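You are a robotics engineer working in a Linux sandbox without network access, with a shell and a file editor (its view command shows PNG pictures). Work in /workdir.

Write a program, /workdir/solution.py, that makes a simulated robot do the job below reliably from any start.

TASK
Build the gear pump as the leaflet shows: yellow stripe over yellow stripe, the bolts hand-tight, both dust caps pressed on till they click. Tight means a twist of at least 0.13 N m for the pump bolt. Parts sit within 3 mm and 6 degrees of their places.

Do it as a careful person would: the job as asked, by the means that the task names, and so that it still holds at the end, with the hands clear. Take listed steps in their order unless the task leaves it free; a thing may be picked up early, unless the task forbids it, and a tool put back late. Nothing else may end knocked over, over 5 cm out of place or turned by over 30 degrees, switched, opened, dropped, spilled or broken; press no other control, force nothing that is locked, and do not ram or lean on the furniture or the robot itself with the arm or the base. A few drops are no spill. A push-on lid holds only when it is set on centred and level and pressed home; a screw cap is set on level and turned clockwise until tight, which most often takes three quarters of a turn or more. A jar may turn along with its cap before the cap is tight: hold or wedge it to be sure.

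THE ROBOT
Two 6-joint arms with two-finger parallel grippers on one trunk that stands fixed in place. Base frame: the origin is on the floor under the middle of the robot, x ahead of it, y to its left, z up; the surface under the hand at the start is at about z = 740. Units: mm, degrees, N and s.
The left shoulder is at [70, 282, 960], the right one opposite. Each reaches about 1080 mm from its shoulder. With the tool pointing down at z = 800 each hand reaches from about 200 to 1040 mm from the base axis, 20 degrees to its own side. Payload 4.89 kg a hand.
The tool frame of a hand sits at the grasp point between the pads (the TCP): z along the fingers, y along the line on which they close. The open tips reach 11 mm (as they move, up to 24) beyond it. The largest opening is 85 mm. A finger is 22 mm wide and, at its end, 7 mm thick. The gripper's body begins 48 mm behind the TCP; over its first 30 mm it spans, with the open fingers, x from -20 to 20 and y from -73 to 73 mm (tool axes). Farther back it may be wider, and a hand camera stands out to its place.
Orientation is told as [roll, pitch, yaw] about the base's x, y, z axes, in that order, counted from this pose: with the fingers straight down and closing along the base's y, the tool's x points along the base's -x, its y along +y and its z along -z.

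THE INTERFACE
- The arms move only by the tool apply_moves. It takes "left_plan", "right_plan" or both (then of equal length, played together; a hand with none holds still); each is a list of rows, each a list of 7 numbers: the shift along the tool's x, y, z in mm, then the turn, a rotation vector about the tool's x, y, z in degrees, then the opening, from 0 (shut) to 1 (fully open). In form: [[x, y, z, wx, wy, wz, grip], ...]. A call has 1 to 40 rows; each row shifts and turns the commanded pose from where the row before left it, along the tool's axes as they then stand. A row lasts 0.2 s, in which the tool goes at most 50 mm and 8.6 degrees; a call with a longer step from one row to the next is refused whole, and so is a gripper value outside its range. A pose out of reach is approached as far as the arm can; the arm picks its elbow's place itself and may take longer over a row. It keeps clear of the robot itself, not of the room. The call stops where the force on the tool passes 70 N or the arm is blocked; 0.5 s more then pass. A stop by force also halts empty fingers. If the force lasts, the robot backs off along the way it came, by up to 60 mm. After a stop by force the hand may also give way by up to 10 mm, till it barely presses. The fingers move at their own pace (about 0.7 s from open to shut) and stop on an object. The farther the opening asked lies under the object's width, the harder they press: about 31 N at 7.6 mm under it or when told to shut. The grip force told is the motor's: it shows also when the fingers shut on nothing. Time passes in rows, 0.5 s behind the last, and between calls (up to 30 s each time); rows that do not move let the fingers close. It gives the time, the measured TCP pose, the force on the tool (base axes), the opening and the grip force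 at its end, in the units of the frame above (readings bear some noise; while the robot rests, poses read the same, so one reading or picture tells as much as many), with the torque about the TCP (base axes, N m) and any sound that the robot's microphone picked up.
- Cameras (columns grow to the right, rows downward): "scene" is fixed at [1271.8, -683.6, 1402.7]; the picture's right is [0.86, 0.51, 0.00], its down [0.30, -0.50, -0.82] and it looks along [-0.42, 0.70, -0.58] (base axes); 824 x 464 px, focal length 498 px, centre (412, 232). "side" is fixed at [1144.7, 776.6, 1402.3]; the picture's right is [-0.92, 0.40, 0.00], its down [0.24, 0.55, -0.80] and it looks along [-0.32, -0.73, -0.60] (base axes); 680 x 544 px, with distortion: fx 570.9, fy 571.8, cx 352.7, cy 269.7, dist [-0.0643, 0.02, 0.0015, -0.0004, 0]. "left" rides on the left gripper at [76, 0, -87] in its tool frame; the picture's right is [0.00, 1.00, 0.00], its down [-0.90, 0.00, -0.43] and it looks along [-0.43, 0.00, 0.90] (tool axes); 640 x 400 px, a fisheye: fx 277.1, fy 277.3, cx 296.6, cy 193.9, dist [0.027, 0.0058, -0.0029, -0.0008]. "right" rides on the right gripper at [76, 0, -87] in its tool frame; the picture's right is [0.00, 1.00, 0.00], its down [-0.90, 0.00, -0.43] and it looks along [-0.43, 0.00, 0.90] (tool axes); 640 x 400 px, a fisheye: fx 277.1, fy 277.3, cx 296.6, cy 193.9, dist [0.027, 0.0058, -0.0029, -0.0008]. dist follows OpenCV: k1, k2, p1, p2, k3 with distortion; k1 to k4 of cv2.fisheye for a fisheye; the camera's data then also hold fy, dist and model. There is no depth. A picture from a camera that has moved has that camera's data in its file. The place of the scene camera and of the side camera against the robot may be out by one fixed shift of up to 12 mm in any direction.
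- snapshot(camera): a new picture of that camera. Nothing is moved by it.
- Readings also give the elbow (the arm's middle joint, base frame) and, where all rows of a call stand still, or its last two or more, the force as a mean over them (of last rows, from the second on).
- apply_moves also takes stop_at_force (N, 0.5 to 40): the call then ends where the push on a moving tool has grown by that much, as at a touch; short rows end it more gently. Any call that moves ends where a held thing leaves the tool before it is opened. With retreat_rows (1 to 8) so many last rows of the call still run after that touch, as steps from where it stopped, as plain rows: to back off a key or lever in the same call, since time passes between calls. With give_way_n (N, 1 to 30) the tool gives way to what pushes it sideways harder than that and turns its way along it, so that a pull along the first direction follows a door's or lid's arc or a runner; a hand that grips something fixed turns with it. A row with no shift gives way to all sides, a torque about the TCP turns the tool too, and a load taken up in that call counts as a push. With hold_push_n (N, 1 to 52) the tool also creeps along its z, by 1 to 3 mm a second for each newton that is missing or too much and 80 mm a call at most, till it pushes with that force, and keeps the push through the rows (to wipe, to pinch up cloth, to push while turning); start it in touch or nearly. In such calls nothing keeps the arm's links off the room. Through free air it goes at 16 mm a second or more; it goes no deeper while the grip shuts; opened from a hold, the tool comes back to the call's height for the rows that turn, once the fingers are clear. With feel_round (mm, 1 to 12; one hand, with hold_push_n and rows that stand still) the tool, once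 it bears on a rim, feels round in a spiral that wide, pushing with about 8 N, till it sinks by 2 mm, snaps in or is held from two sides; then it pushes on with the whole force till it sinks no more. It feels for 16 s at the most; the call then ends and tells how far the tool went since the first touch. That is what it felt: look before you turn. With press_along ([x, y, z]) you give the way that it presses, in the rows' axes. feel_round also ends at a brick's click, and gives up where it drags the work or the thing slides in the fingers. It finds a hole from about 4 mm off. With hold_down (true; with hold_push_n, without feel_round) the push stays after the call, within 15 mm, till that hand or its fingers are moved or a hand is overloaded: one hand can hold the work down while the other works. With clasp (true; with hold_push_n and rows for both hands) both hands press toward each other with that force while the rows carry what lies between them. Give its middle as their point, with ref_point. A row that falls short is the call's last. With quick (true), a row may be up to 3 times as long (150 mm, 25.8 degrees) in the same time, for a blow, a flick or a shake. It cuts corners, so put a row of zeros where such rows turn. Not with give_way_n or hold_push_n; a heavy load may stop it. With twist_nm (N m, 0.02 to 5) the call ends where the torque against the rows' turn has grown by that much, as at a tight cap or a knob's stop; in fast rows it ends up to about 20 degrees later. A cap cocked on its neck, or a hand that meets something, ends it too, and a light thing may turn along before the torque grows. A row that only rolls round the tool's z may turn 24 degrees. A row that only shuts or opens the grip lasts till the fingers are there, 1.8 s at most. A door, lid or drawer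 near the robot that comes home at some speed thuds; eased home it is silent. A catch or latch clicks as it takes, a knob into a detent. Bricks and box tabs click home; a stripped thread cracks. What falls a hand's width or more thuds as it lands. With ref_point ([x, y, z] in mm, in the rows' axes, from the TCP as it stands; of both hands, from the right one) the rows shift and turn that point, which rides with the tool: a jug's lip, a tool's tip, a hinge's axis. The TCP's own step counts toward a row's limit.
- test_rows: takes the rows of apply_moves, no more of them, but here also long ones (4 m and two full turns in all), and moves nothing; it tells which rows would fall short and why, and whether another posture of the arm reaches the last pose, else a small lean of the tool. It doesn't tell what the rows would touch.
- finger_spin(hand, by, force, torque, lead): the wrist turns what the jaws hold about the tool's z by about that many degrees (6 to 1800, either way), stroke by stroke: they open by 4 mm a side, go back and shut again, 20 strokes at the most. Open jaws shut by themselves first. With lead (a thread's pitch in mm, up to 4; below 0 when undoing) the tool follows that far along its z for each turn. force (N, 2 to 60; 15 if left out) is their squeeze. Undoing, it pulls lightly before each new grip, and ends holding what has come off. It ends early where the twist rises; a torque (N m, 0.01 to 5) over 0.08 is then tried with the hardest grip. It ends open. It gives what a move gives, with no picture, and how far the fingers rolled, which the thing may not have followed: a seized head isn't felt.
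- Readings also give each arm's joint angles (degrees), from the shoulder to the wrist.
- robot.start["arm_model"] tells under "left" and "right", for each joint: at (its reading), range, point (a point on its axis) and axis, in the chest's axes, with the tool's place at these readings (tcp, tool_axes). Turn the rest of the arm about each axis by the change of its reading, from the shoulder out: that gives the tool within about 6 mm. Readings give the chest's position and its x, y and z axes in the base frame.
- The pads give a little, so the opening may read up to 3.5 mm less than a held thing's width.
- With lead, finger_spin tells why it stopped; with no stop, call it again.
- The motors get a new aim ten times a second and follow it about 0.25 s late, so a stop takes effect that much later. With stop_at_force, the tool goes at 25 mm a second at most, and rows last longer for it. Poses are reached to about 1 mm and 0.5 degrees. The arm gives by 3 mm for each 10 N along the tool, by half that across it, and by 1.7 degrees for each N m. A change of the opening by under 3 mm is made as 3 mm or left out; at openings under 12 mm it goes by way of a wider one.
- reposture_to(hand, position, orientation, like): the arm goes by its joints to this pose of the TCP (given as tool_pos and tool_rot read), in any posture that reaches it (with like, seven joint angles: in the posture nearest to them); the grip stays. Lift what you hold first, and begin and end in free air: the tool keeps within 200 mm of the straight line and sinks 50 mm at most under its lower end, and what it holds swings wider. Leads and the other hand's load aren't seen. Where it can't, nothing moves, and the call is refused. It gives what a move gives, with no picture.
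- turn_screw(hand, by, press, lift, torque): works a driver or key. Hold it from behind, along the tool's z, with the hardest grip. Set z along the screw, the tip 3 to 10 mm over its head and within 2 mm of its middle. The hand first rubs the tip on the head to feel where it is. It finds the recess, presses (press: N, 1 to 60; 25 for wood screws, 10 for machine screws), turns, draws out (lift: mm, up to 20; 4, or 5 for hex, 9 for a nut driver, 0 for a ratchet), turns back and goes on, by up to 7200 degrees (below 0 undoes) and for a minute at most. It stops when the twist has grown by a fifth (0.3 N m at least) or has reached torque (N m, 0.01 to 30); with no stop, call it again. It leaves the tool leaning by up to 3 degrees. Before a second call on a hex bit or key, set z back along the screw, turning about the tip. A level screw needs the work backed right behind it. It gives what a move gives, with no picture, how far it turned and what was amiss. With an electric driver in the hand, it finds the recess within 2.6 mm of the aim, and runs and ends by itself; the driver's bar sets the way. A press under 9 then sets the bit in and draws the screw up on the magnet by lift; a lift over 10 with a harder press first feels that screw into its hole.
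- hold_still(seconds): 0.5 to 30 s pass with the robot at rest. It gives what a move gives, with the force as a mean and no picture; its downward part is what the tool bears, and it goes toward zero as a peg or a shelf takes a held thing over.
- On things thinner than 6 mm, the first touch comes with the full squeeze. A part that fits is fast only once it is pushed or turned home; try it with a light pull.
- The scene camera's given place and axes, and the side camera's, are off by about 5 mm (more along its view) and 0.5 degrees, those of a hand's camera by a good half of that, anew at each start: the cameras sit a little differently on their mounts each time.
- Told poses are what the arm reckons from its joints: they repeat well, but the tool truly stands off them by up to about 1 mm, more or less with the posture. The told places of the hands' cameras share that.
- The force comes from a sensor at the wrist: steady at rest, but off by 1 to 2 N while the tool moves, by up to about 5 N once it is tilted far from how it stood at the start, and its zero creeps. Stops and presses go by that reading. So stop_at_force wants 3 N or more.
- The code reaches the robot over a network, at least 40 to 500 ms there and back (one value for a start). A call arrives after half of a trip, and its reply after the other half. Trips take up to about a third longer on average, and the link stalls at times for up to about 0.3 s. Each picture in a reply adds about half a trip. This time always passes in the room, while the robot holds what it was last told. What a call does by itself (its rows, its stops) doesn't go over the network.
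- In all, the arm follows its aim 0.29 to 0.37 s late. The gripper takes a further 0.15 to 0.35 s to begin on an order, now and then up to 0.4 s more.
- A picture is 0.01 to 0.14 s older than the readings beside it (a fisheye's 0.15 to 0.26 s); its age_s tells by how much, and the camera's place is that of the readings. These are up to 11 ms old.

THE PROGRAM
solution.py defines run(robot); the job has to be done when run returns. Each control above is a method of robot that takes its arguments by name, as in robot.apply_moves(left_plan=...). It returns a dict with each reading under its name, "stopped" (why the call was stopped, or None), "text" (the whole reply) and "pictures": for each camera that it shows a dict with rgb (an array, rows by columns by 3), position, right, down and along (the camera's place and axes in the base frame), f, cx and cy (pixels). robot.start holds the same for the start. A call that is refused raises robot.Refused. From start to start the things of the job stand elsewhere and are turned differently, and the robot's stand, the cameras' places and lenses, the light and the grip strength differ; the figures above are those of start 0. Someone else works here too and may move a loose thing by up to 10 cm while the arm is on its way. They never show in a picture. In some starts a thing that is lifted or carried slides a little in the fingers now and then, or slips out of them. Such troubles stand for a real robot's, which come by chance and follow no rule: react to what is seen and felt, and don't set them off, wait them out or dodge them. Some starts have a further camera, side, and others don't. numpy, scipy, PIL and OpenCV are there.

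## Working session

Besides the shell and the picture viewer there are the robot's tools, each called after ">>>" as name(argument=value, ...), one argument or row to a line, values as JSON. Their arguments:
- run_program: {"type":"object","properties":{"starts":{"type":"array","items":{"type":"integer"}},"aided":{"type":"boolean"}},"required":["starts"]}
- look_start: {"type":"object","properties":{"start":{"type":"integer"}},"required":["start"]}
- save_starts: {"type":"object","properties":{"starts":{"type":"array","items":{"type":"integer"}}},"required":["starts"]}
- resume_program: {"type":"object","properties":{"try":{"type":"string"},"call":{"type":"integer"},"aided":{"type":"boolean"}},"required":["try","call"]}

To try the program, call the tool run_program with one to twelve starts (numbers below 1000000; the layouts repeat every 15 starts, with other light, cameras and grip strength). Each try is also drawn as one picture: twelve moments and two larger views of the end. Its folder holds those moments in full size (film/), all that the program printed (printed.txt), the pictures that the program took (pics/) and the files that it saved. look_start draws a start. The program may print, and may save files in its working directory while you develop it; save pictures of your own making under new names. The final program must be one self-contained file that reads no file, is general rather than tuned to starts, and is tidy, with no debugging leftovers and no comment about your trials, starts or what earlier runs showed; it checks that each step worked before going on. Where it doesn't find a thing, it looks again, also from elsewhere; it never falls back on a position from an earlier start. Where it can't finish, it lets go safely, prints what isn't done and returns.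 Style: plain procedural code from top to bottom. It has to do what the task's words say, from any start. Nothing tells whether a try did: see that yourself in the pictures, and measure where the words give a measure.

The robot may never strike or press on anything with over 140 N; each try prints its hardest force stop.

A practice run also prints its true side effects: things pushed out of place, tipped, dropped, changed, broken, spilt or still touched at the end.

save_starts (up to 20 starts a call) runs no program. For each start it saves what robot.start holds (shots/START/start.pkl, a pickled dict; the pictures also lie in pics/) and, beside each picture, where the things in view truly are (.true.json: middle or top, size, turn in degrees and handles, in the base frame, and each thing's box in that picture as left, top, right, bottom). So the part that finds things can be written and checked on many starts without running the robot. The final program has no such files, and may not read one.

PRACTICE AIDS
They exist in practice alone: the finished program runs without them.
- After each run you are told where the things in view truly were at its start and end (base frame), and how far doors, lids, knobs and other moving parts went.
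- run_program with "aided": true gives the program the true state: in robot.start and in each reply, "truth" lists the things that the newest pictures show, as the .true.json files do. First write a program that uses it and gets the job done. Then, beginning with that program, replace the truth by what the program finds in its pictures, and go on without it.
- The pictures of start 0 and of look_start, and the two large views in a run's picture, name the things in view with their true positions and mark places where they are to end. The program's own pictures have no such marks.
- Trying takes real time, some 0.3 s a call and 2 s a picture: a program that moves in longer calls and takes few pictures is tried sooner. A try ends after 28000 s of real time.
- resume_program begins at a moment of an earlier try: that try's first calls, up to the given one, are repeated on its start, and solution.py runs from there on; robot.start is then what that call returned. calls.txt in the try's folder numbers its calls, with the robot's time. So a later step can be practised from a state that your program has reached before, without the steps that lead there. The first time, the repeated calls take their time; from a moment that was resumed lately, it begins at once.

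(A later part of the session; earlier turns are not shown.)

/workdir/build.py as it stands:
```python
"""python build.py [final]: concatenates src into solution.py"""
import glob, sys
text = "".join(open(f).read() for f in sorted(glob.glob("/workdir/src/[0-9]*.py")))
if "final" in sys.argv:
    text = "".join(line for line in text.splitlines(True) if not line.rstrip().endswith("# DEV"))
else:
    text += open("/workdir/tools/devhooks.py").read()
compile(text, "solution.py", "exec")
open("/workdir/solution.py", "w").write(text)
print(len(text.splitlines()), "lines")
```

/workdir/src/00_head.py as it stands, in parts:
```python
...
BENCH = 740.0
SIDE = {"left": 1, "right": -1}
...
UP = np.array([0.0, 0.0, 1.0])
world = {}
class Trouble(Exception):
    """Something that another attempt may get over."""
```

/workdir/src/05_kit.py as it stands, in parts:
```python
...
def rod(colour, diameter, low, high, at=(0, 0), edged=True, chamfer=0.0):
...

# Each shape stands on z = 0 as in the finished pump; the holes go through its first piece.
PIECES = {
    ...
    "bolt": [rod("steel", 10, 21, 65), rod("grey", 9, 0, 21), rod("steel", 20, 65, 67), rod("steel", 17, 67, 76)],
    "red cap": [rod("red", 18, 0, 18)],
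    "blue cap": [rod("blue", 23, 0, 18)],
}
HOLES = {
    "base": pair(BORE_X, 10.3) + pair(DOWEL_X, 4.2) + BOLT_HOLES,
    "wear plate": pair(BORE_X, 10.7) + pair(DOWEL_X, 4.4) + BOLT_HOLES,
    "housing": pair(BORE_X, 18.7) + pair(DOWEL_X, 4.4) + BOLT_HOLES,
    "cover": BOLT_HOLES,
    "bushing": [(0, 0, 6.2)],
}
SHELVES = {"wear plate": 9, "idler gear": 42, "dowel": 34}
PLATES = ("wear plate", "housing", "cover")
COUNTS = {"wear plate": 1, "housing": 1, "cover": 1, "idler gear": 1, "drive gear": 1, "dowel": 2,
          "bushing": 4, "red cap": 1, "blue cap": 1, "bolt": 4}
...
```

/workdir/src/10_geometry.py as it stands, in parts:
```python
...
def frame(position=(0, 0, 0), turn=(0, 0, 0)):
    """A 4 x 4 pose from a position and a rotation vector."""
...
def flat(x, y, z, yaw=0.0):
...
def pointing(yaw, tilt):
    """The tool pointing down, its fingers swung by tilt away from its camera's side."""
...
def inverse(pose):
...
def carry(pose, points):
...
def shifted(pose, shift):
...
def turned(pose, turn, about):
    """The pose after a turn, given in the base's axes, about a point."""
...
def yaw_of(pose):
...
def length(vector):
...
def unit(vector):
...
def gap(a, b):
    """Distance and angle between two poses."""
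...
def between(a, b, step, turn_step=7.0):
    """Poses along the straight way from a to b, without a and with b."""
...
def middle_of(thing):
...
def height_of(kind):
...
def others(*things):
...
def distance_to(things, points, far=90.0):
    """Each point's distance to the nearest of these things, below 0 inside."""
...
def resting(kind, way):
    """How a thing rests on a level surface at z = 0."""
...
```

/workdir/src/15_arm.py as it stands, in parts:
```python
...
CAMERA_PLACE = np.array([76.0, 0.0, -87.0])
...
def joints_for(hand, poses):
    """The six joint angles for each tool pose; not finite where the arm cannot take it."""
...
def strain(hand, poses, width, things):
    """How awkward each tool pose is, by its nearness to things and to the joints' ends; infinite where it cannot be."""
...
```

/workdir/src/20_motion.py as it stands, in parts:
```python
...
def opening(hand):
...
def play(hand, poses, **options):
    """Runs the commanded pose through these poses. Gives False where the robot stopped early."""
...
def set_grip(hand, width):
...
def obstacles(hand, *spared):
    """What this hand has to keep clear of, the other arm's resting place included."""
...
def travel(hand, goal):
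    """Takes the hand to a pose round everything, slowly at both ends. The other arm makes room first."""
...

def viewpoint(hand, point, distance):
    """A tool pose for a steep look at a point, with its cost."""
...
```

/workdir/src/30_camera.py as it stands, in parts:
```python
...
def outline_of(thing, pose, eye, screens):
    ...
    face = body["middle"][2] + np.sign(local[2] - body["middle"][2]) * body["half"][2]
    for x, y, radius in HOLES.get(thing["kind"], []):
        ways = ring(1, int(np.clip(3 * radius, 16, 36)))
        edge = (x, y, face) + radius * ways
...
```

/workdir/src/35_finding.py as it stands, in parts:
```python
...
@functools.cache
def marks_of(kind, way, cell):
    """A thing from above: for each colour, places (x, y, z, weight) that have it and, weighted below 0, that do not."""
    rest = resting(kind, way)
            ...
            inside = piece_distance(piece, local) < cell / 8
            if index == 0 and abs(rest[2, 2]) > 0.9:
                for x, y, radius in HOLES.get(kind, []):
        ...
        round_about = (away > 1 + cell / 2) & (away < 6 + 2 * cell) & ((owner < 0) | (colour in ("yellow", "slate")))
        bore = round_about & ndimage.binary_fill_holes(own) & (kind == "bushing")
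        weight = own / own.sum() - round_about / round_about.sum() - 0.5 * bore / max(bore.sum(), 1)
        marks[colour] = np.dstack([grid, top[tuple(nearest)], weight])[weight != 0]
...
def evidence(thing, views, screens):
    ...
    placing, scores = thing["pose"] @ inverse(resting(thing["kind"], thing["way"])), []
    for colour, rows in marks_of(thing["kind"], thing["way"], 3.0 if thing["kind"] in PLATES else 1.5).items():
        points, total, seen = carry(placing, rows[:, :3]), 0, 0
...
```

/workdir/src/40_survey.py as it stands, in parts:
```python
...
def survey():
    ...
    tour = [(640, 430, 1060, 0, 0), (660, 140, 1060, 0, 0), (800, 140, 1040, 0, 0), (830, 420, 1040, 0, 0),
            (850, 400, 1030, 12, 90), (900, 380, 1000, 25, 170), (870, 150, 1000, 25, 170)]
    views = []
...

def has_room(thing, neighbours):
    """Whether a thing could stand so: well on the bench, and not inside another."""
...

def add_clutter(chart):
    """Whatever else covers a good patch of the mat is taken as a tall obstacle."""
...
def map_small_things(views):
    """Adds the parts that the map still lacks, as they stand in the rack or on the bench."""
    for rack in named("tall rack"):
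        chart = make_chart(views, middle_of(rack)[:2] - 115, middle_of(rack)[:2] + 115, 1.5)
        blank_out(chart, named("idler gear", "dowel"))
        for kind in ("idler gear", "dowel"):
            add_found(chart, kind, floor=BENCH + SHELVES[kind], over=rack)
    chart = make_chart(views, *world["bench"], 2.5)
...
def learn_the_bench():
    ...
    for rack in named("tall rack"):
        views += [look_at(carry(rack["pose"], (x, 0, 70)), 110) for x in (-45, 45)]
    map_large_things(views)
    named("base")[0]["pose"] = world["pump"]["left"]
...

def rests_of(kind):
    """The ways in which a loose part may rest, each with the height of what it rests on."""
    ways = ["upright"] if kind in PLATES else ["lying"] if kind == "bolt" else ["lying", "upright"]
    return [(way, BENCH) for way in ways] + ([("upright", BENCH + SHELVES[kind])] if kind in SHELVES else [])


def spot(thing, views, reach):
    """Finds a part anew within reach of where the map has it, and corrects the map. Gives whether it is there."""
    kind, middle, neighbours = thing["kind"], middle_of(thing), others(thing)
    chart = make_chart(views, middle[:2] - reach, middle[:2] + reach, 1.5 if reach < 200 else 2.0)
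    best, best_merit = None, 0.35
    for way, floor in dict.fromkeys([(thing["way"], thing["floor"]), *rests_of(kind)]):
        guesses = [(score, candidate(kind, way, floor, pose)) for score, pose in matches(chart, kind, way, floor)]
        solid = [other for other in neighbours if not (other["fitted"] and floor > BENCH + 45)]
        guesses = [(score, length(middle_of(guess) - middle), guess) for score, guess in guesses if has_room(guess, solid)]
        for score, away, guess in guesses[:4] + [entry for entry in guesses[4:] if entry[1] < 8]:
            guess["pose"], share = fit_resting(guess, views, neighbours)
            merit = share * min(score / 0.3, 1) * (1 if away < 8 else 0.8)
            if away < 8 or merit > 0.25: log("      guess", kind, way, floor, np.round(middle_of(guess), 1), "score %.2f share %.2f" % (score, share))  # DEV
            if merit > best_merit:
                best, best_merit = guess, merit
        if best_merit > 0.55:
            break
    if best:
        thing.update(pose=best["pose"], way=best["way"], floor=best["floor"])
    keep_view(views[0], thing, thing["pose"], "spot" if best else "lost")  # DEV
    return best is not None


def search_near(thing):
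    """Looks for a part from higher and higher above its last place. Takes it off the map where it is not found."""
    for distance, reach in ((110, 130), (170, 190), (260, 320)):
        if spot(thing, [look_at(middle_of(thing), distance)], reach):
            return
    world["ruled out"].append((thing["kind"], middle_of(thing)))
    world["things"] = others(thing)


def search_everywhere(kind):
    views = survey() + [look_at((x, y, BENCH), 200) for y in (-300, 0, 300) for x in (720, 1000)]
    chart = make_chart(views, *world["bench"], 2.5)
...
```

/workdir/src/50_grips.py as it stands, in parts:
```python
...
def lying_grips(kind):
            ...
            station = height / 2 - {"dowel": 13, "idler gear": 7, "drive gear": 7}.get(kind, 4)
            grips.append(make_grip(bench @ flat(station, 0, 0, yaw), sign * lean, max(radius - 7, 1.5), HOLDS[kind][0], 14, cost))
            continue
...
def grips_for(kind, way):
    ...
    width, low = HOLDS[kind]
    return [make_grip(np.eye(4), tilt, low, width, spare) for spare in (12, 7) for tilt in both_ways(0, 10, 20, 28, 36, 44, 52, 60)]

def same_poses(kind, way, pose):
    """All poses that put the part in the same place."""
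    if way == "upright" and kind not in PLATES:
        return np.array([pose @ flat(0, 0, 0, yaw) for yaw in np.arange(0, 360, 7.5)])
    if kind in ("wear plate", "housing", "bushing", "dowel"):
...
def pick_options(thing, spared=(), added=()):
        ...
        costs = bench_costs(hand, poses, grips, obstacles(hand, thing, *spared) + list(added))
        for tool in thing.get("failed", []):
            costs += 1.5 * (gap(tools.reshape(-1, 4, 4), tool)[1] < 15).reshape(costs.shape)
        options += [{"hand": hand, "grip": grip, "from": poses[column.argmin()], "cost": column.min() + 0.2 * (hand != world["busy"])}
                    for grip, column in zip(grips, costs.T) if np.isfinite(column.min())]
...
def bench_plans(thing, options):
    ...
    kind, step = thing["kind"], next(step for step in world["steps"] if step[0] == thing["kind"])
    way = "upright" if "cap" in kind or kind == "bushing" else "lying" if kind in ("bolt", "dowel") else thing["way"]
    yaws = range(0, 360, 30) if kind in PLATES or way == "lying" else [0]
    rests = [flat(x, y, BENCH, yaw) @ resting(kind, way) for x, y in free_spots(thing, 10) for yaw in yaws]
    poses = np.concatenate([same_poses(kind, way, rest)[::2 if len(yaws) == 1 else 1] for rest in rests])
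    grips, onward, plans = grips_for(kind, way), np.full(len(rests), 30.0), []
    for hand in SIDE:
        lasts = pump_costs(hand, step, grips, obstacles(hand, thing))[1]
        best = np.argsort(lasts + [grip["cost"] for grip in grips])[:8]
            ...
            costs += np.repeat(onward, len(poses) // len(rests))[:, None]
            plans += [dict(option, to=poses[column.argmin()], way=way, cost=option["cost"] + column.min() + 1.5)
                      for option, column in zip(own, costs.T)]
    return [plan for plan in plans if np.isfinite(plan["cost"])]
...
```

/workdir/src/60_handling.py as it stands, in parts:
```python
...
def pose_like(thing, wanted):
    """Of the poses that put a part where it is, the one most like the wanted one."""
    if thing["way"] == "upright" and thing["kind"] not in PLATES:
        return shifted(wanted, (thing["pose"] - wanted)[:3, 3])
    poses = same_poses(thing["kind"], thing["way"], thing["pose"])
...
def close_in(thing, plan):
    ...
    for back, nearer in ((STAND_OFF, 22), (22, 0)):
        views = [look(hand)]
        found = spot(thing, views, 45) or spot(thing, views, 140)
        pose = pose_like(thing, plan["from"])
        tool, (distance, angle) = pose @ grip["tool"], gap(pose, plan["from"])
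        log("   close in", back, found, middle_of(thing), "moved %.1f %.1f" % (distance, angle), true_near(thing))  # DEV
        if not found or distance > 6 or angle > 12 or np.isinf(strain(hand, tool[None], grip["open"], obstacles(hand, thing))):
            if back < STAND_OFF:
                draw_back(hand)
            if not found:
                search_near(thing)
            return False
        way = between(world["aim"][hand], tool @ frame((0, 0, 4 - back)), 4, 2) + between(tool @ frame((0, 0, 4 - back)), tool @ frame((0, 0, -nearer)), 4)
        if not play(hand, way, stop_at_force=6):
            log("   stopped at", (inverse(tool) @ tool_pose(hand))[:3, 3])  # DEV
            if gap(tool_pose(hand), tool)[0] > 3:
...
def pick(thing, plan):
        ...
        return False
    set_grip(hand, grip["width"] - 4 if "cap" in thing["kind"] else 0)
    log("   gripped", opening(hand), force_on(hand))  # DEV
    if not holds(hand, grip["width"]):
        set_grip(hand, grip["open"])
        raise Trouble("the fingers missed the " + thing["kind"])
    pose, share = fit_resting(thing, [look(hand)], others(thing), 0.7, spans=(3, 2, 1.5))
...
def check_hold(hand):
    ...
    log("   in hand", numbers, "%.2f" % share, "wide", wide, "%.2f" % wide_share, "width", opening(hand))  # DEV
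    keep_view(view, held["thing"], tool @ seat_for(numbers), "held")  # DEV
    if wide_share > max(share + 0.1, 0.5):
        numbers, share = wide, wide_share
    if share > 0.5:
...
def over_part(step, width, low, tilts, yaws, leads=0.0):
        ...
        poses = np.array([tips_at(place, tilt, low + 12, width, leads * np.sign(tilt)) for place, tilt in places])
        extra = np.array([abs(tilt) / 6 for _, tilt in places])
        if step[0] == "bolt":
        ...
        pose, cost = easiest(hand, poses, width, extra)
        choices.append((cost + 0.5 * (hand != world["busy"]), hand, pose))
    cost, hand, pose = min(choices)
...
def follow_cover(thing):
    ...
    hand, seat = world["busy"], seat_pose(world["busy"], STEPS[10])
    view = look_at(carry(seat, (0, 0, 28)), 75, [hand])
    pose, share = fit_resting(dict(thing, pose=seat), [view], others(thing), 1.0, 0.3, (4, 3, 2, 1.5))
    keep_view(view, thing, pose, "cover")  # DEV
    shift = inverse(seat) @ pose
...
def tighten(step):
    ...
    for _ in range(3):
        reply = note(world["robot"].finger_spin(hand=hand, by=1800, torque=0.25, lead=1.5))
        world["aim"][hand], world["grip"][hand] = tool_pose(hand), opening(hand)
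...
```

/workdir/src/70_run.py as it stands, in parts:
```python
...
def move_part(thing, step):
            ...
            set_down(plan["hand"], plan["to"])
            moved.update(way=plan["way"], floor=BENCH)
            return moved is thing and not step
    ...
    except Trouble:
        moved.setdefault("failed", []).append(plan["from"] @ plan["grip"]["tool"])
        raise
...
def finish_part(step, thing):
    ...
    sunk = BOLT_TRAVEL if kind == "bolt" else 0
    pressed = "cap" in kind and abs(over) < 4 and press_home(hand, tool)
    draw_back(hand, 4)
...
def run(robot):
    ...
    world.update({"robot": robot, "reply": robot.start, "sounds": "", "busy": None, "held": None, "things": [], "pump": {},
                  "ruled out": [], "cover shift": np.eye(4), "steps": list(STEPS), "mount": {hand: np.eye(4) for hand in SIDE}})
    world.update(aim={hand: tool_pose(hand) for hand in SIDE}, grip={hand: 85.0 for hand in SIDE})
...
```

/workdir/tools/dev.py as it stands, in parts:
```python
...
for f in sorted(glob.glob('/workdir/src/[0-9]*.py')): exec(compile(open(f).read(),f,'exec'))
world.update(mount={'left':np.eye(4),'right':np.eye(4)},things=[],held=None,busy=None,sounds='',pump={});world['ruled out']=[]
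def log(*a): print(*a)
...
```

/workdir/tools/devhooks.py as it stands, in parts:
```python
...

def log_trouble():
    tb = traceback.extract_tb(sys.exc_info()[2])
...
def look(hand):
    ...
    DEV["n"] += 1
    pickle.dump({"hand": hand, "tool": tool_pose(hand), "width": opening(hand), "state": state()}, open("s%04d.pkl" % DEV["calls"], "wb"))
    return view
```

View /workdir/view/a.png

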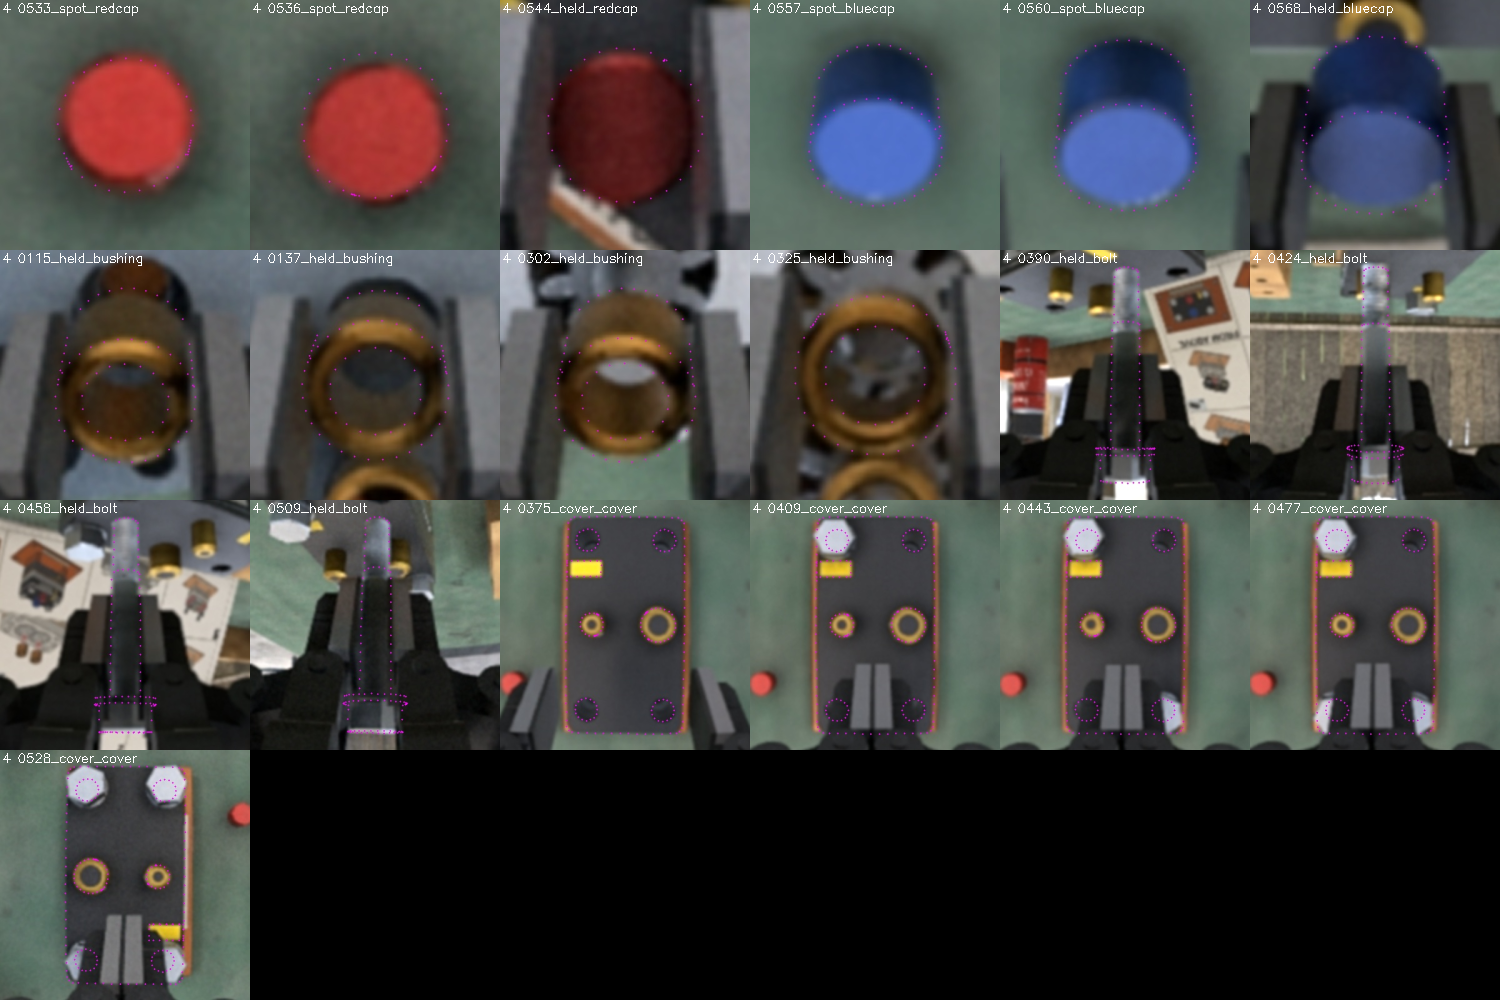

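```bash
cd /workdir; python - <<'EOF'
p='/workdir/src/05_kit.py'; s=open(p).read()
s=s.replace('''[rod("red", 18, 0, 18)]''','''[rod("red", 18, 0, 18, chamfer=0.7)]''').replace('''[rod("blue", 23, 0, 18)]''','''[rod("blue", 23, 0, 18, chamfer=0.7)]''')
s=s.replace('''    "bushing": [(0, 0, 6.2)],
''','''    "bushing": [(0, 0, 6.5)],
    "red cap": [(0, 0, 6.0)],
    "blue cap": [(0, 0, 8.5)],
''')
s=s.replace("the holes go through its first piece.","the holes are in its first piece, a cap's from below.")
s=s.replace('''PLATES = ("wear plate", "housing", "cover")
''','''PLATES, CAPS = ("wear plate", "housing", "cover"), ("red cap", "blue cap")
''')
open(p,'w').write(s)

p='/workdir/src/30_camera.py'; s=open(p).read()
s=s.replace('''    for x, y, radius in HOLES.get(thing["kind"], []):
        ways''','''    for x, y, radius in [] if thing["kind"] in CAPS and face > 0 else HOLES.get(thing["kind"], []):
        ways''')
open(p,'w').write(s)

p='/workdir/src/35_finding.py'; s=open(p).read()
s=s.replace('''            if index == 0 and abs(rest[2, 2]) > 0.9:''','''            if index == 0 and way == ("upside down" if kind in CAPS else "upright"):''')
s=s.replace('''& (kind == "bushing")''','''& (kind not in PLATES + ("base",))''')
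open(p,'w').write(s)

p='/workdir/src/20_motion.py'; s=open(p).read()
a=s.index('def viewpoint')
s=s[:a]+'''def viewpoint(hand, point, distance, views):
    """A tool pose for a steep look at a point, unlike those of these views, with its cost."""
    poses = np.array([shifted(pointing(yaw, tilt), point) @ frame((0, 0, -distance))
                      for yaw in range(0, 360, 15) for tilt in (-55, -45, -35, -25, -12, 0, 15, 30)])
    rays = unit(poses[:, :3, :3] @ CAMERA_PLACE + poses[:, :3, 3] - point)
    alike = sum(3 * np.maximum(1 - length(rays - unit(eye_of(view) - point)) / 0.7, 0) for view in views)
    return easiest(hand, poses, world["grip"][hand], slant_of(poses, (0, 0, distance)) ** 2 + alike)


def looks_at(point, distance, count, hands=SIDE):
    """Views of a point from unlike sides, each by whichever of these hands has the better one."""
    views = []
    for _ in range(count):
        pose, cost, hand = min(((*viewpoint(hand, point, distance, views), hand) for hand in hands),
                               key=lambda choice: choice[1] + 1.5 * (choice[2] != world["busy"]))
        if not np.isfinite(cost):
            raise Trouble("no place to look from")
        travel(hand, pose)
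        views.append(look(hand))
    return views
'''
open(p,'w').write(s)

p='/workdir/src/40_survey.py'; s=open(p).read()
s=s.replace("(900, 380, 1000, 25, 170), (870, 150, 1000, 25, 170)]","(900, 380, 1000, 25, 160), (870, 150, 1000, 25, 170)]")
s=s.replace('''        views += [look_at(carry(rack["pose"], (x, 0, 70)), 110) for x in (-45, 45)]
''','''        views += [view for x in (-45, 45) for view in looks_at(carry(rack["pose"], (x, 0, 70)), 110, 1)]
''')
a=s.index('def has_room'); b=s.index('def add_clutter')
s=s[:a]+'''def can_be(thing, neighbours):
    """Whether a thing could rest so: well on the bench or in its holder, not inside another, and not where a grip found nothing."""
    axis = carry(thing["pose"], thing["middle"] + np.linspace(0.1, 0.45, 5)[:, None] * height_of(thing["kind"]) * UP)
    low, high = world["bench"]
    return (((axis[:, :2] > low + 30) & (axis[:, :2] < high - 30)).all() and distance_to(neighbours, axis).min() > 0
            and (thing["floor"] < BENCH + 20 or any(stands_over(rack, axis[0], 0, -16) for rack in named("tall rack")))
            and not any(stands_over(other, axis[0], 0, 25) for other in named("clutter"))
            and not any(stands_over(other, axis[0]) for other in named("leaflet foot"))
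            and not any(kind == thing["kind"] and length(place - middle_of(thing)) < 10 for kind, place in world["ruled out"]))


def add_found(chart, kind, way="upright", floor=BENCH):
    """Adds the best matches to the map, till the kit's count is reached, and takes them out of the chart."""
    found = []
    for score, pose in matches(chart, kind, way, floor):
        thing = candidate(kind, way, floor, pose)
        if len(named(kind)) < COUNTS.get(kind, 1) and can_be(thing, world["things"]):
            thing["score"] = score  # DEV
            world["things"].append(thing)
            found.append(thing)
    blank_out(chart, found)
    return found


'''+s[b:]
s=s.replace("add_found(chart, kind, floor=BENCH + SHELVES[kind], over=rack)","add_found(chart, kind, floor=BENCH + SHELVES[kind])")
s=s.replace('''        blank_out(chart, named("idler gear", "dowel"))
''','')
s=s.replace('''"""Adds the parts that the map still lacks, as they stand in the rack or on the bench."""''','''"""Adds the small parts, as they stand in the rack or on the bench."""''')
a=s.index('def rests_of')
s=s[:a]+'''def rests_of(kind):
    """The ways in which a loose part may rest, each with the height of what it rests on."""
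    ways = ["upright"] if kind in PLATES else ["lying"] if kind in ("bolt", "dowel") else ["upright", "lying"]
    ways += ["upside down"] if kind in CAPS else []
    return [(way, BENCH) for way in ways] + ([("upright", BENCH + SHELVES[kind])] if kind in SHELVES else [])


def judge(guess, views, neighbours):
    """Fits a resting part to the views, and notes how well its colours and its outline then suit them."""
    guess["pose"], share = fit_resting(guess, views, neighbours)
    colours = evidence(guess, views, neighbours)
    guess["merit"] = share * (max(colours, 0.25) if guess["floor"] > BENCH + 20 else colours)
    if guess["merit"] > 0.1: log("      guess", guess["kind"], guess["way"], guess["floor"], np.round(middle_of(guess), 1), "%.0f" % yaw_of(guess["pose"] @ inverse(resting(guess["kind"], guess["way"]))), "ev %.2f share %.2f" % (colours, share))  # DEV
    return guess


def guesses_for(kind, rests, views, middle, reach, neighbours):
    """Where within reach of a place the views may show a part of this kind, the likeliest first."""
    chart, guesses = make_chart(views, middle[:2] - reach, middle[:2] + reach, 1.5 if reach < 150 else 2.5), []
    for way, floor in sorted(rests, key=lambda rest: -rest[1]):
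        blank_out(chart, [other for other in neighbours if floor == BENCH or other["kind"] not in ("tall rack", "plate stand")])
        found = [candidate(kind, way, floor, pose) for _, pose in matches(chart, kind, way, floor)]
        found = [guess for guess in found if can_be(guess, neighbours)][:5]
        if way == "lying" or kind == "cover":
            found += [candidate(kind, way, floor, turned(guess["pose"], 180 * UP, middle_of(guess))) for guess in found]
        guesses += [judge(guess, views, neighbours) for guess in found]
    return sorted(guesses, key=lambda guess: -guess["merit"])


def spot(thing, view):
    """Follows a part in a close view, also where it has been pushed aside. Gives whether it shows."""
    neighbours, rests = others(thing), [(thing["way"], thing["floor"])]
    best = judge(dict(thing), [view], neighbours)
    if thing["kind"] in CAPS and thing["way"] != "lying":
        rests = [("upright", BENCH), ("upside down", BENCH)]
    if thing["floor"] < BENCH + 20:
        for guess in guesses_for(thing["kind"], rests, [view], middle_of(thing), 130, neighbours)[:1]:
            best = guess if guess["merit"] > max(1.2 * best["merit"], 0.17) else best
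    keep_view(view, best, best["pose"], "spot" if best["merit"] > 0.12 else "lost")  # DEV
    if best["merit"] > 0.12:
        thing.update(pose=best["pose"], way=best["way"])
    return best["merit"] > 0.12


def confirm(kind, guesses):
    """Looks at the likeliest places from three sides each, and adds the first part that is there to the map."""
    places = []
    for guess in guesses:
        place = middle_of(guess)
        if len(places) < 3 and guess["merit"] > 0.04 and all(length(place - other) > 30 for other in places):
            places.append(place)
            views = looks_at(place, 90, 3)
            for best in guesses_for(kind, rests_of(kind), views, place, 70, world["things"])[:1]:
                for view in views: keep_view(view, best, best["pose"], "found%d" % views.index(view) if view is views[0] else "found" + str(id(view))[-4:])  # DEV
                if best["merit"] > 0.16:
                    world["things"].append(dict(best, confirmed=True))
                    return True
    return False


def search_near(thing):
    """Takes a part off the map, and looks for it round its last place."""
    kind, middle = thing["kind"], middle_of(thing)
    world["things"] = others(thing)
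    confirm(kind, guesses_for(kind, rests_of(kind), looks_at(middle, 200, 2), middle, 260, world["things"]))


def search_everywhere(kind):
    views = survey() + [view for y in (-300, 0, 300) for x in (720, 1000) for view in looks_at((x, y, BENCH), 200, 1)]
    middle = world["bench"].mean(0)
    confirm(kind, guesses_for(kind, rests_of(kind), views, middle, world["bench"][1] - middle, world["things"]))
'''
s=s.replace("1.5 if reach < 150 else 2.5","1.5 if np.max(reach) < 150 else 2.5")
s=s.replace('''for view in views: keep_view(view, best, best["pose"], "found%d" % views.index(view) if view is views[0] else "found" + str(id(view))[-4:])  # DEV''','''for i, view in enumerate(views): keep_view(view, best, best["pose"], "found%d" % i)  # DEV''')
open(p,'w').write(s)

p='/workdir/src/60_handling.py'; s=open(p).read()
s=s.replace('''        views = [look(hand)]
        found = spot(thing, views, 45) or spot(thing, views, 140)
''','''        way = thing["way"]
        if not spot(thing, look(hand)) and back == STAND_OFF and not thing.pop("confirmed", False):
            log("   not seen", middle_of(thing), true_near(thing))  # DEV
            search_near(thing)
            return False
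''')
s=s.replace('''log("   close in", back, found, middle_of''','''log("   close in", back, thing["way"], middle_of''')
s=s.replace('''        if not found or distance > 6 or angle > 12 or np.isinf(strain(hand, tool[None], grip["open"], obstacles(hand, thing))):
            if back < STAND_OFF:
                draw_back(hand)
            if not found:
                search_near(thing)
            return False
        way = between(world["aim"][hand], tool @ frame((0, 0, 4 - back)), 4, 2) + between(tool @ frame((0, 0, 4 - back)), tool @ frame((0, 0, -nearer)), 4)
        if not play(hand, way, stop_at_force=6):
''','''        blocked = np.isinf(strain(hand, tool[None], grip["open"], obstacles(hand, thing)))
        if distance > 6 or angle > 12 or blocked or thing["way"] != way:
            if back < STAND_OFF:
                draw_back(hand)
            return False
        lined_up = tool @ frame((0, 0, 4 - back))
        if not play(hand, between(world["aim"][hand], lined_up, 4, 2) + between(lined_up, tool @ frame((0, 0, -nearer)), 4), stop_at_force=6):
''')
s=s.replace('''    if thing["way"] == "upright" and thing["kind"] not in PLATES:
        return shifted(wanted''','''    if thing["way"] != "lying" and thing["kind"] not in PLATES:
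        return shifted(wanted''')
s=s.replace('''grip["width"] - 4 if "cap" in thing["kind"] else 0''','''grip["width"] - 4 if thing["kind"] in CAPS else 0''')
s=s.replace('''        set_grip(hand, grip["open"])
        raise Trouble("the fingers missed''','''        if opening(hand) < world["grip"][hand] + 2 and not spot(thing, look(hand)):
            world["ruled out"].append((thing["kind"], middle_of(thing)))
        set_grip(hand, grip["open"])
        raise Trouble("the fingers missed''')
s=s.replace('''    keep_view(view, held["thing"], tool @ seat_for(numbers), "held")  # DEV
    if wide_share > max(share + 0.1, 0.5):''','''    keep_view(view, held["thing"], tool @ seat_for(numbers), "held")  # DEV
    log_true(held["thing"], tool, held["pose"])  # DEV
    if wide_share > max(share + 0.2, 0.55):''')
s=s.replace('''abs(tilt) / 6 for _, tilt''','''abs(tilt) / 10 for _, tilt''').replace('''cost + 0.5 * (hand != world["busy"]), hand, pose''','''cost + 1.2 * (hand != world["busy"]), hand, pose''')
s=s.replace('''    view = look_at(carry(seat, (0, 0, 28)), 75, [hand])
    pose, share = fit_resting(dict(thing, pose=seat), [view], others(thing), 1.0, 0.3, (4, 3, 2, 1.5))
    keep_view(view, thing, pose, "cover")  # DEV''','''    views = looks_at(carry(seat, (0, 0, 28)), 75, 1, [hand])
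    pose, share = fit_resting(dict(thing, pose=seat), views, others(thing), 1.0, 0.3, (4, 3, 2, 1.5))
    keep_view(views[0], thing, pose, "cover")  # DEV''')
s=s.replace("torque=0.25","torque=0.3")
open(p,'w').write(s)

p='/workdir/src/50_grips.py'; s=open(p).read()
s=s.replace('''HOLDS[kind][0], 14, cost))''','''HOLDS[kind][0], 14, cost, kind not in CAPS))''')
s=s.replace('''    return [make_grip(np.eye(4), tilt, low, width, spare) for spare in (12, 7) for tilt in both_ways(0, 10, 20, 28, 36, 44, 52, 60)]''','''    return [make_grip(inverse(resting(kind, way)), tilt, low, width, spare, 0.0, way == "upright")
            for spare in (12, 7) for tilt in both_ways(0, 10, 20, 28, 36, 44, 52, 60)]''')
s=s.replace('''    if way == "upright" and kind not in PLATES:
        return np.array([pose @''','''    if way != "lying" and kind not in PLATES:
        return np.array([pose @''')
s=s.replace('''    way = "upright" if "cap" in kind or kind == "bushing" else "lying" if kind in ("bolt", "dowel") else thing["way"]
''','''    way = "lying" if kind in ("bolt", "dowel") or thing["way"] == "upside down" else thing["way"] if "gear" in kind else "upright"
''')
s=s.replace('''    poses = np.concatenate([same_poses(kind, way, rest)[::2 if len(yaws) == 1 else 1] for rest in rests])
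''','''    poses = np.concatenate([same_poses(kind, way, rest)[::2 if len(yaws) == 1 else 1] for rest in rests])
    if way == "lying" != thing["way"]:
        poses = np.array([pose @ flat(0, 0, 0, roll) for pose in poses for roll in (0, 180)])
''')
open(p,'w').write(s)

p='/workdir/src/70_run.py'; s=open(p).read()
s=s.replace('''"cap" in kind''','''kind in CAPS''')
open(p,'w').write(s)

p='/workdir/tools/devhooks.py'; s=open(p).read()
s=s.replace('''def log_trouble():''','''def log_true(thing, tool, pose):
    T = DEV["truth"]
    T = T.get("things", []) if isinstance(T, dict) else T
    T = [t for t in T if NAMES.get(t.get("name"), t.get("name")) == thing["kind"]]
    mid = carry(tool @ pose, thing["middle"])
    if T:
        t = min(T, key=lambda t: length(np.array(t["centre"]) - mid))
        off = np.array(t["centre"]) - mid
        log("   true in hand: world", off, "tool", off @ tool[:3, :3], "tilt", t["tilt"], "SLID" if 1.9 < length(off) < 40 else "")


def log_trouble():''')
s=s.replace('''"width": opening(hand), "state": state()}''','''"width": opening(hand), "state": state(), "truth": DEV["truth"]}''')
open(p,'w').write(s)
EOF
cat > tools/t14.py <<'EOF'
"""replay spot on the close views of runs"""
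from t12 import *
import dev, re
quiet=lambda *a: None
dev.log=quiet
for f in (judge,): f.__globals__['log']=quiet
for run in sys.argv[1:]:
    L={int(l.split()[0]):l for l in open(f'runs/{run}/log.txt') if 'close in' in l or 'not seen' in l}; out=[]
    for n,d in runviews(run):
        if n not in L: continue
        world.update(d['state']); t=target(d); v=getview(run,n,d); a=middle_of(t); t0=time.time()
        m0=judge(dict(t),[v],others(t))['merit']; ok=spot(t,v); b=middle_of(t)
        tr=re.search(r'true \[(.*)\]',L[n]); tr=np.array(tr.group(1).split(),float) if tr else b
        out.append(f"{n}:{t['kind'][:3]}{t['way'][0]} {m0:.2f}"+('' if ok else ' LOST')+(f' mv{length(b-a):.0f}' if length(b-a)>3 else '')+f" e{length((b-tr)[:2]):.1f}")
    print(run,'; '.join(out))
EOF
python build.py; time python tools/t14.py 016_start4 016_start0 016_start13
```

```text
1833 lines
016_start4 104:busu 0.59 e1.3; 107:busu 0.53 e1.4; 126:busu 0.60 e0.1; 129:busu 0.51 e0.3; 148:dowu 0.20 e0.1; 151:dowu 0.23 e0.7; 171:dowu 0.28 e0.7; 174:dowu 0.25 e0.8; 196:weau 0.77 e0.6; 199:weau 0.72 e0.7; 219:idlu 0.24 e0.3; 222:idlu 0.33 e1.1; 241:driu 0.36 e0.9; 244:driu 0.39 e0.5; 265:houu 0.85 e0.8; 268:houu 0.81 e0.8; 290:busu 0.65 e0.2; 293:busu 0.58 e0.4; 313:busu 0.67 e0.9; 316:busu 0.53 e0.5; 337:covu 0.50 e0.6; 340:covu 0.46 e0.8; 353:covu 0.49 e0.8; 356:covu 0.46 e0.5; 379:boll 0.52 e0.6; 382:boll 0.44 e0.7; 413:boll 0.49 e0.9; 416:boll 0.48 e1.0; 447:boll 0.44 e322.5; 450:boll 0.39 e322.6; 481:boll 0.54 e0.6; 484:boll 0.60 e0.6; 498:boll 0.50 e0.8; 501:boll 0.43 e1.1; 533:redu 0.69 e0.4; 536:redu 0.73 e0.9; 557:bluu 0.71 e0.5; 560:bluu 0.56 e0.2
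016_start0 104:busu 0.67 e0.7; 107:busu 0.50 e0.2; 127:busu 0.65 e0.6; 130:busu 0.56 e0.5; 151:dowu 0.28 e0.4; 154:dowu 0.23 e0.1; 174:dowu 0.28 e0.9; 177:dowu 0.19 e0.3; 199:weau 0.81 e0.1; 202:weau 0.73 e0.0; 222:idlu 0.25 e0.7; 225:idlu 0.23 e0.8; 245:driu 0.45 e0.7; 248:driu 0.35 e1.2; 274:houu 0.87 e0.8; 277:houu 0.79 e0.5; 298:busu 0.70 e0.4; 301:busu 0.60 e0.4; 314:busu 0.59 e0.2; 317:busu 0.58 e0.3; 330:busu 0.08 LOST e0.5; 333:busl 0.32 e0.7; 337:busu 0.09 LOST e1.0; 340:busl 0.29 mv3 e3.3; 343:busu 0.01 LOST e3.2; 346:busl 0.30 e3.1; 350:busl 0.23 e1.4; 354:busu 0.12 LOST e0.5; 357:busu 0.06 LOST e0.9; 361:busl 0.29 e2.9; 365:busl 0.21 mv3 e0.3; 369:busu 0.10 LOST e0.5; 372:busl 0.25 mv3 e3.2
016_start13 104:boll 0.13 mv26 e190.2; 107:boll 0.33 e191.0; 110:boll 0.38 e189.6; 113:boll 0.23 e191.0; 117:boll 0.08 mv10 e190.3; 121:busu 0.49 e0.1; 124:busu 0.47 e0.3; 144:busu 0.60 e0.6; 147:busu 0.46 e0.6; 166:dowu 0.26 e0.7; 169:dowu 0.20 e0.4; 173:dowu 0.34 e0.5; 176:dowu 0.23 e39.9; 180:dowu 0.18 e3.3; 183:dowu 0.25 e0.6; 187:boll 0.37 e124.0; 190:dowu 0.22 e130.8; 193:dowu 0.15 e129.3; 197:dowu 0.18 e128.8; 200:dowu 0.22 e121.2; 203:dowu 0.00 LOST e121.4; 207:dowu 0.25 e123.4; 210:dowu 0.18 e122.7; 217:dowu 0.26 e121.4; 220:dowl 0.00 LOST e184.3; 223:dowl 0.01 LOST e91.7; 228:dowu 0.06 mv53 e250.3; 233:dowu 0.00 mv22 e272.1; 236:dowu 0.05 mv25 e267.7
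real	0m24.289s
user	0m23.980s
sys	0m0.178s
```

```bash
cd /workdir; python - <<'EOF'
p='/workdir/src/40_survey.py'; s=open(p).read()
s=s.replace('''            and not any(kind == thing["kind"] and length(place - middle_of(thing)) < 10 for kind, place in world["ruled out"]))''','''            and not any((other["kind"], other["way"]) == (thing["kind"], thing["way"])
                        and length(middle_of(other) - middle_of(thing)) < 6 for other in world["ruled out"]))''')
s=s.replace("looks_at(middle, 200, 2)","looks_at(middle, 200, 3)")
s=s.replace('''def search_everywhere(kind):
''','''def search_everywhere(kind):
    world["ruled out"] = []
''')
open(p,'w').write(s)

p='/workdir/src/60_handling.py'; s=open(p).read()
s=s.replace('''not thing.pop("confirmed", False)''','''not thing.get("confirmed")''')
s=s.replace('''        if opening(hand) < world["grip"][hand] + 2 and not spot(thing, look(hand)):
            world["ruled out"].append((thing["kind"], middle_of(thing)))
        set_grip(hand, grip["open"])
        raise Trouble("the fingers missed''','''        if thing.get("confirmed") and opening(hand) < world["grip"][hand] + 2:
            world["ruled out"].append(dict(thing))
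        set_grip(hand, grip["open"])
        draw_back(hand)
        search_near(thing)
        raise Trouble("the fingers missed''')
open(p,'w').write(s)

p='/workdir/src/50_grips.py'; s=open(p).read()
s=s.replace('''        for tool in thing.get("failed", []):
            costs += 1.5 * (gap(tools.reshape(-1, 4, 4), tool)[1] < 15).reshape(costs.shape)
''','''        for tool in world["failed"]:
            costs += 1.5 * (sum(gap(tools.reshape(-1, 4, 4), tool)) < 25).reshape(costs.shape)
''')
s=s.replace('''            plans += [dict(option, to=poses[column.argmin()], way=way, cost=option["cost"] + column.min() + 1.5)
                      for option, column in zip(own, costs.T)]''','''            plans += [dict(option, to=poses[best], rest=rests[best * len(rests) // len(poses)], way=way, cost=option["cost"] + cost + 1.5)
                      for option, best, cost in zip(own, costs.argmin(0), costs.min(0))]''')
open(p,'w').write(s)

p='/workdir/src/70_run.py'; s=open(p).read()
s=s.replace('''moved.update(way=plan["way"], floor=BENCH)''','''moved.update(pose=plan["rest"], way=plan["way"], floor=BENCH, confirmed=False)''')
s=s.replace('''moved.setdefault("failed", []).append(''','''world["failed"].append(''')
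s=s.replace('''"ruled out": [], ''','''"ruled out": [], "failed": [], ''')
open(p,'w').write(s)
p='/workdir/tools/dev.py'; s=open(p).read()
s=s.replace("world['ruled out']=[]","world['ruled out']=[];world['failed']=[]")
open(p,'w').write(s)
EOF
python - <<'EOF'
import sys; sys.path.insert(0,'/workdir/tools')
from dev import *
for x,y,z,lean,yaw in [(850, 400, 1030, 12, 90), (900, 380, 1000, 25, 160), (870, 150, 1000, 25, 170)]:
    print(joints_for('left',frame((x,y,z),(0,-lean,0))@pointing(-yaw,0)))
EOF
cat tools/t7.py | head -30; python build.py
```

```text
[ -8.88  34.85  64.33 111.05  88.16 -98.69]
[  -7.35   38.02   69.41  132.25   86.9  -166.66]
[  10.69   40.65   64.85  130.12   94.5  -160.29]
from t4 import *
for s in map(int,sys.argv[1:]):
    t0=time.time(); vs=surveyviews(s); tr=truths(s); P=truepump(s)
    world['mount']={'left':np.eye(4),'right':np.eye(4)}
    if s==13: world['mount']=pickle.load(open('runs/012_start13/w.pkl','rb'))['mount']
    map_large_things(vs); map_small_things(vs); out=[]; last=None
    for th in world['things']:
        kind=th['kind']; mid=middle_of(th); T=[t for t in tr if t['name']==kind]
        if kind in('leaflet foot','plate stand'): continue
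        if kind!=last: out.append('| '+kind)
        last=kind
        d=min([length(mid[:2]-t['centre'][:2]) for t in T] or [-1])
        if kind in('base','tall rack','low rack'): d=length(mid[:2]-carry(P,{'base':(0,0,0),'tall rack':(-213,110,0),'low rack':(200,90,0)}[kind])[:2])
        if kind=='clutter': out.append(f"({mid[0]:.0f},{mid[1]:.0f} {2*th['pieces'][0]['half'][0]:.0f}x{2*th['pieces'][0]['half'][1]:.0f})"); continue
        out.append(f"{th.get('score',0):.2f}"+(f'[{d:.0f}]' if 0<=d<12 else f"({mid[0]:.0f},{mid[1]:.0f},{yaw_of(th['pose']):.0f})"))
    print(s,f'{time.time()-t0:.0f}s',' '.join(out),flush=True)
    pickle.dump({k:world[k] for k in('things','bench')},open(f'data/map{s}.pkl','wb'))
1837 lines
```

```bash
cd /workdir; (python tools/t7.py 0 1 2 3 4 5 6 > /tmp/a.txt &  python tools/t7.py 7 8 9 10 11 12 13 14 > /tmp/b.txt; wait); cat /tmp/a.txt /tmp/b.txt | sed -E 's/\| leaflet[^|]*//; s/0\.([0-9][0-9])/\1/g; s/\| base.*\| cover/cover/' | cut -c1-330
```

```text
0 11s cover 37[2] | clutter (491,-589 199x91) (497,572 229x103) | idler gear 51[1] | dowel 25[0] 22[1] | red cap 41[1] | blue cap 59[0] | bushing 33[1] 24[0] 21[0] 21[2] | bolt 48(812,438,172) 47[0] 42[4] 35[1] | drive gear 42[1]
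1 11s cover 47[2] | clutter (491,-589 199x91) (497,575 235x103) | idler gear 48[2] | dowel 20[3] 16[4] | red cap 62[3] | blue cap 68[3] | bushing 26[6] 21[4] 20[4] 15[3] | bolt 54[3] 51(799,431,29) 51[4] 45[4] | drive gear 42[5]
2 11s cover 30[6] | clutter (1178,-688 109x61) (1202,449 127x109) (1205,-601 91x103) | idler gear 38[1] | dowel 21[1] 15[3] | red cap 31[9] | blue cap 40[2] | bushing 18[2] 18[4] 17[3] 13[9] | bolt 40[4] 32(935,-144,116) 30[1] 27[3] | drive gear 38[3]
3 11s cover 41[4] | clutter (494,-466 157x85) (500,671 223x97) | idler gear 40[3] | dowel 16[4] 15[3] | red cap 53[3] | blue cap 55[3] | bushing 16[5] 13[2] 11[2] | bolt 50(817,575,-9) 43[4] 34[4] 33(747,203,-178) | drive gear 35[2]
4 11s cover 25[3] | clutter (1193,-547 187x103) (1196,554 133x97) | idler gear 36[2] | dowel 12(949,210,0) 11[7] | red cap 48[7] | blue cap 46[6] | bushing 24[7] 15[7] 14[6] 13[7] | bolt 37[4] 37[5] 37[8] 32(965,-344,-169) | drive gear 36[8]
5 11s cover 34[2] | clutter (1202,-457 211x97) | idler gear 50[0] | dowel 30[2] 26[1] | red cap 49[2] | blue cap 64[3] | bushing 29[0] 24[2] 21[2] 14[1] | bolt 56[1] 54[3] 51[2] 47(1012,80,167) | drive gear 51[1]
6 11s cover 46[0] | clutter (497,-589 199x91) (500,572 229x97) | idler gear 49[2] | dowel 19[1] 19[1] | red cap 52[2] | blue cap 52[3] | bushing 27[3] 24[2] 21[1] 15[1] | bolt 54[2] 44[2] 44(707,359,165) 37[2] | drive gear 52[2]
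7 11s cover 39[2] | clutter (494,-694 193x85) (500,461 223x97) | idler gear 46[1] | dowel 27[1] 24[1] | red cap 48[3] | blue cap 49[3] | bushing 30[1] 29[0] 26[1] 21[1] | bolt 56[1] 52[1] 50[2] 42(853,24,170) | drive gear 42[2]
8 11s cover 29[3] | clutter (488,-694 193x97) (491,464 229x103) | idler gear 48[4] | dowel 27[5] 26[4] | red cap 44[3] | blue cap 41[3] | bushing 29[4] 29[4] 17[2] 16[3] | bolt 50[4] 43[2] 41[3] 38(975,29,-20) | drive gear 45[4]
9 11s cover 38[3] | clutter (488,-541 199x97) (491,629 235x103) | idler gear 48[2] | dowel 30[2] 28[1] | red cap 57[3] | blue cap 57[2] | bushing 27[1] 21[2] 17[2] 15[0] | bolt 50[3] 49[3] 45(700,23,165) 44[3] | drive gear 43[1]
10 11s cover 49[2] | clutter (1202,-463 211x97) (1184,626 61x61) | idler gear 44[1] | dowel 20[2] 15[6] | red cap 52[3] | blue cap 60[2] | bushing 17[2] 14[1] 14[3] | bolt 54[3] 53[1] 53(993,-260,-37) 50[2] | drive gear 44[3]
11 11s cover 31[2] | clutter (494,-586 193x85) (500,572 229x97) | idler gear 44[1] | dowel 19[1] 16[1] | red cap 44[3] | blue cap 43[2] | bushing 24[1] 13[1] 12[1] | bolt 58(653,34,91) 55[3] 48[4] 47(719,167,-109) | drive gear 34[2]
12 11s cover 34[5] | clutter (491,-592 193x103) (491,572 229x103) | idler gear 51[1] | dowel 22[2] 20[0] | red cap 30[1] | blue cap 44[4] | bushing 15[1] 14[2] | bolt 44[4] 43[5] 39[8] 27(961,213,-72) | drive gear 44[2]
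13 11s cover 45[1] | clutter (1199,-460 205x91) | idler gear 44[1] | dowel 31[1] 24[1] | red cap 55[1] | blue cap 55[1] | bushing 22[0] 22[0] 20[1] 19[1] | bolt 57[1] 52[2] 49[2] 45(923,126,0) | drive gear 44[2]
14 10s cover 34[2] | clutter (491,-592 193x91) (494,578 229x97) | idler gear 46[3] | dowel 20[2] 20[1] | red cap 54[5] | blue cap 42[2] | bushing 35[4] 18[4] 16[4] | bolt 46[7] 44[2] 43(781,337,106) 24[1] | drive gear 41[3]
```

```bash
cd /workdir; python - <<'EOF'
p='/workdir/src/35_finding.py'; s=open(p).read()
s=s.replace('''def marks_of(kind, way, cell):
    """A thing from above: for each colour, places (x, y, z, weight) that have it and, weighted below 0, that do not."""''','''def marks_of(kind, way, cell, bore_weight=0.0):
    """A thing from above: for each colour, places (x, y, z, weight) that have it and, weighted below 0, that do not."""''')
s=s.replace('''        bore = round_about & ndimage.binary_fill_holes(own) & (kind not in PLATES + ("base",))
''','''        bore = round_about & ndimage.binary_fill_holes(own)
''').replace("- 0.5 * bore /","- bore_weight * bore /")
s=s.replace('''marks_of(thing["kind"], thing["way"], 3.0 if thing["kind"] in PLATES else 1.5)''','''marks_of(thing["kind"], thing["way"], *((3.0, 0) if thing["kind"] in PLATES else (1.5, 0.5)))''')
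open(p,'w').write(s)
EOF
(python tools/t7.py 3 4 10 > /tmp/a.txt &  python tools/t7.py 11 12 14 > /tmp/b.txt; wait); cat /tmp/a.txt /tmp/b.txt | sed -E 's/0\.([0-9][0-9])/\1/g; s/\| leaflet.*\| dowel/dowel/' | cut -c1-330; python build.py
```

```text
3 12s dowel 16[4] 15[3] | red cap 53[3] | blue cap 55[3] | bushing 24[5] 22[2] 21[5] 14(901,50,0) | bolt 50(817,575,-9) 43[4] 34[4] 33(747,203,-178) | drive gear 35[2]
4 11s dowel 12(949,210,0) 11[7] | red cap 48[7] | blue cap 46[6] | bushing 30[7] 22[6] 21[7] 18(839,341,-0) | bolt 37[4] 37[5] 37[8] 32(965,-344,-169) | drive gear 36[8]
10 11s dowel 20[2] 15[6] | red cap 52[3] | blue cap 60[2] | bushing 26[1] 25[2] 24[3] 21[1] | bolt 54[3] 53[1] 53(993,-260,-37) 50[2] | drive gear 44[3]
11 12s dowel 19[1] 16[1] | red cap 44[3] | blue cap 43[2] | bushing 33[1] 23[1] 22[1] 20[1] | bolt 58(653,34,91) 55[3] 48[4] 47(719,167,-109) | drive gear 34[2]
12 11s dowel 22[2] 20[0] | red cap 30[1] | blue cap 44[4] | bushing 26[2] 25[1] 21[2] 12[6] | bolt 44[4] 43[5] 39[8] 27(961,213,-72) | drive gear 44[2]
14 11s dowel 19[1] 18[0] | red cap 52[5] | blue cap 41[2] | bushing 34[4] 26[4] 26[3] 21[0] | bolt 45[7] 44[2] 43(782,337,106) 25[2] | drive gear 41[2]
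1837 lines
```

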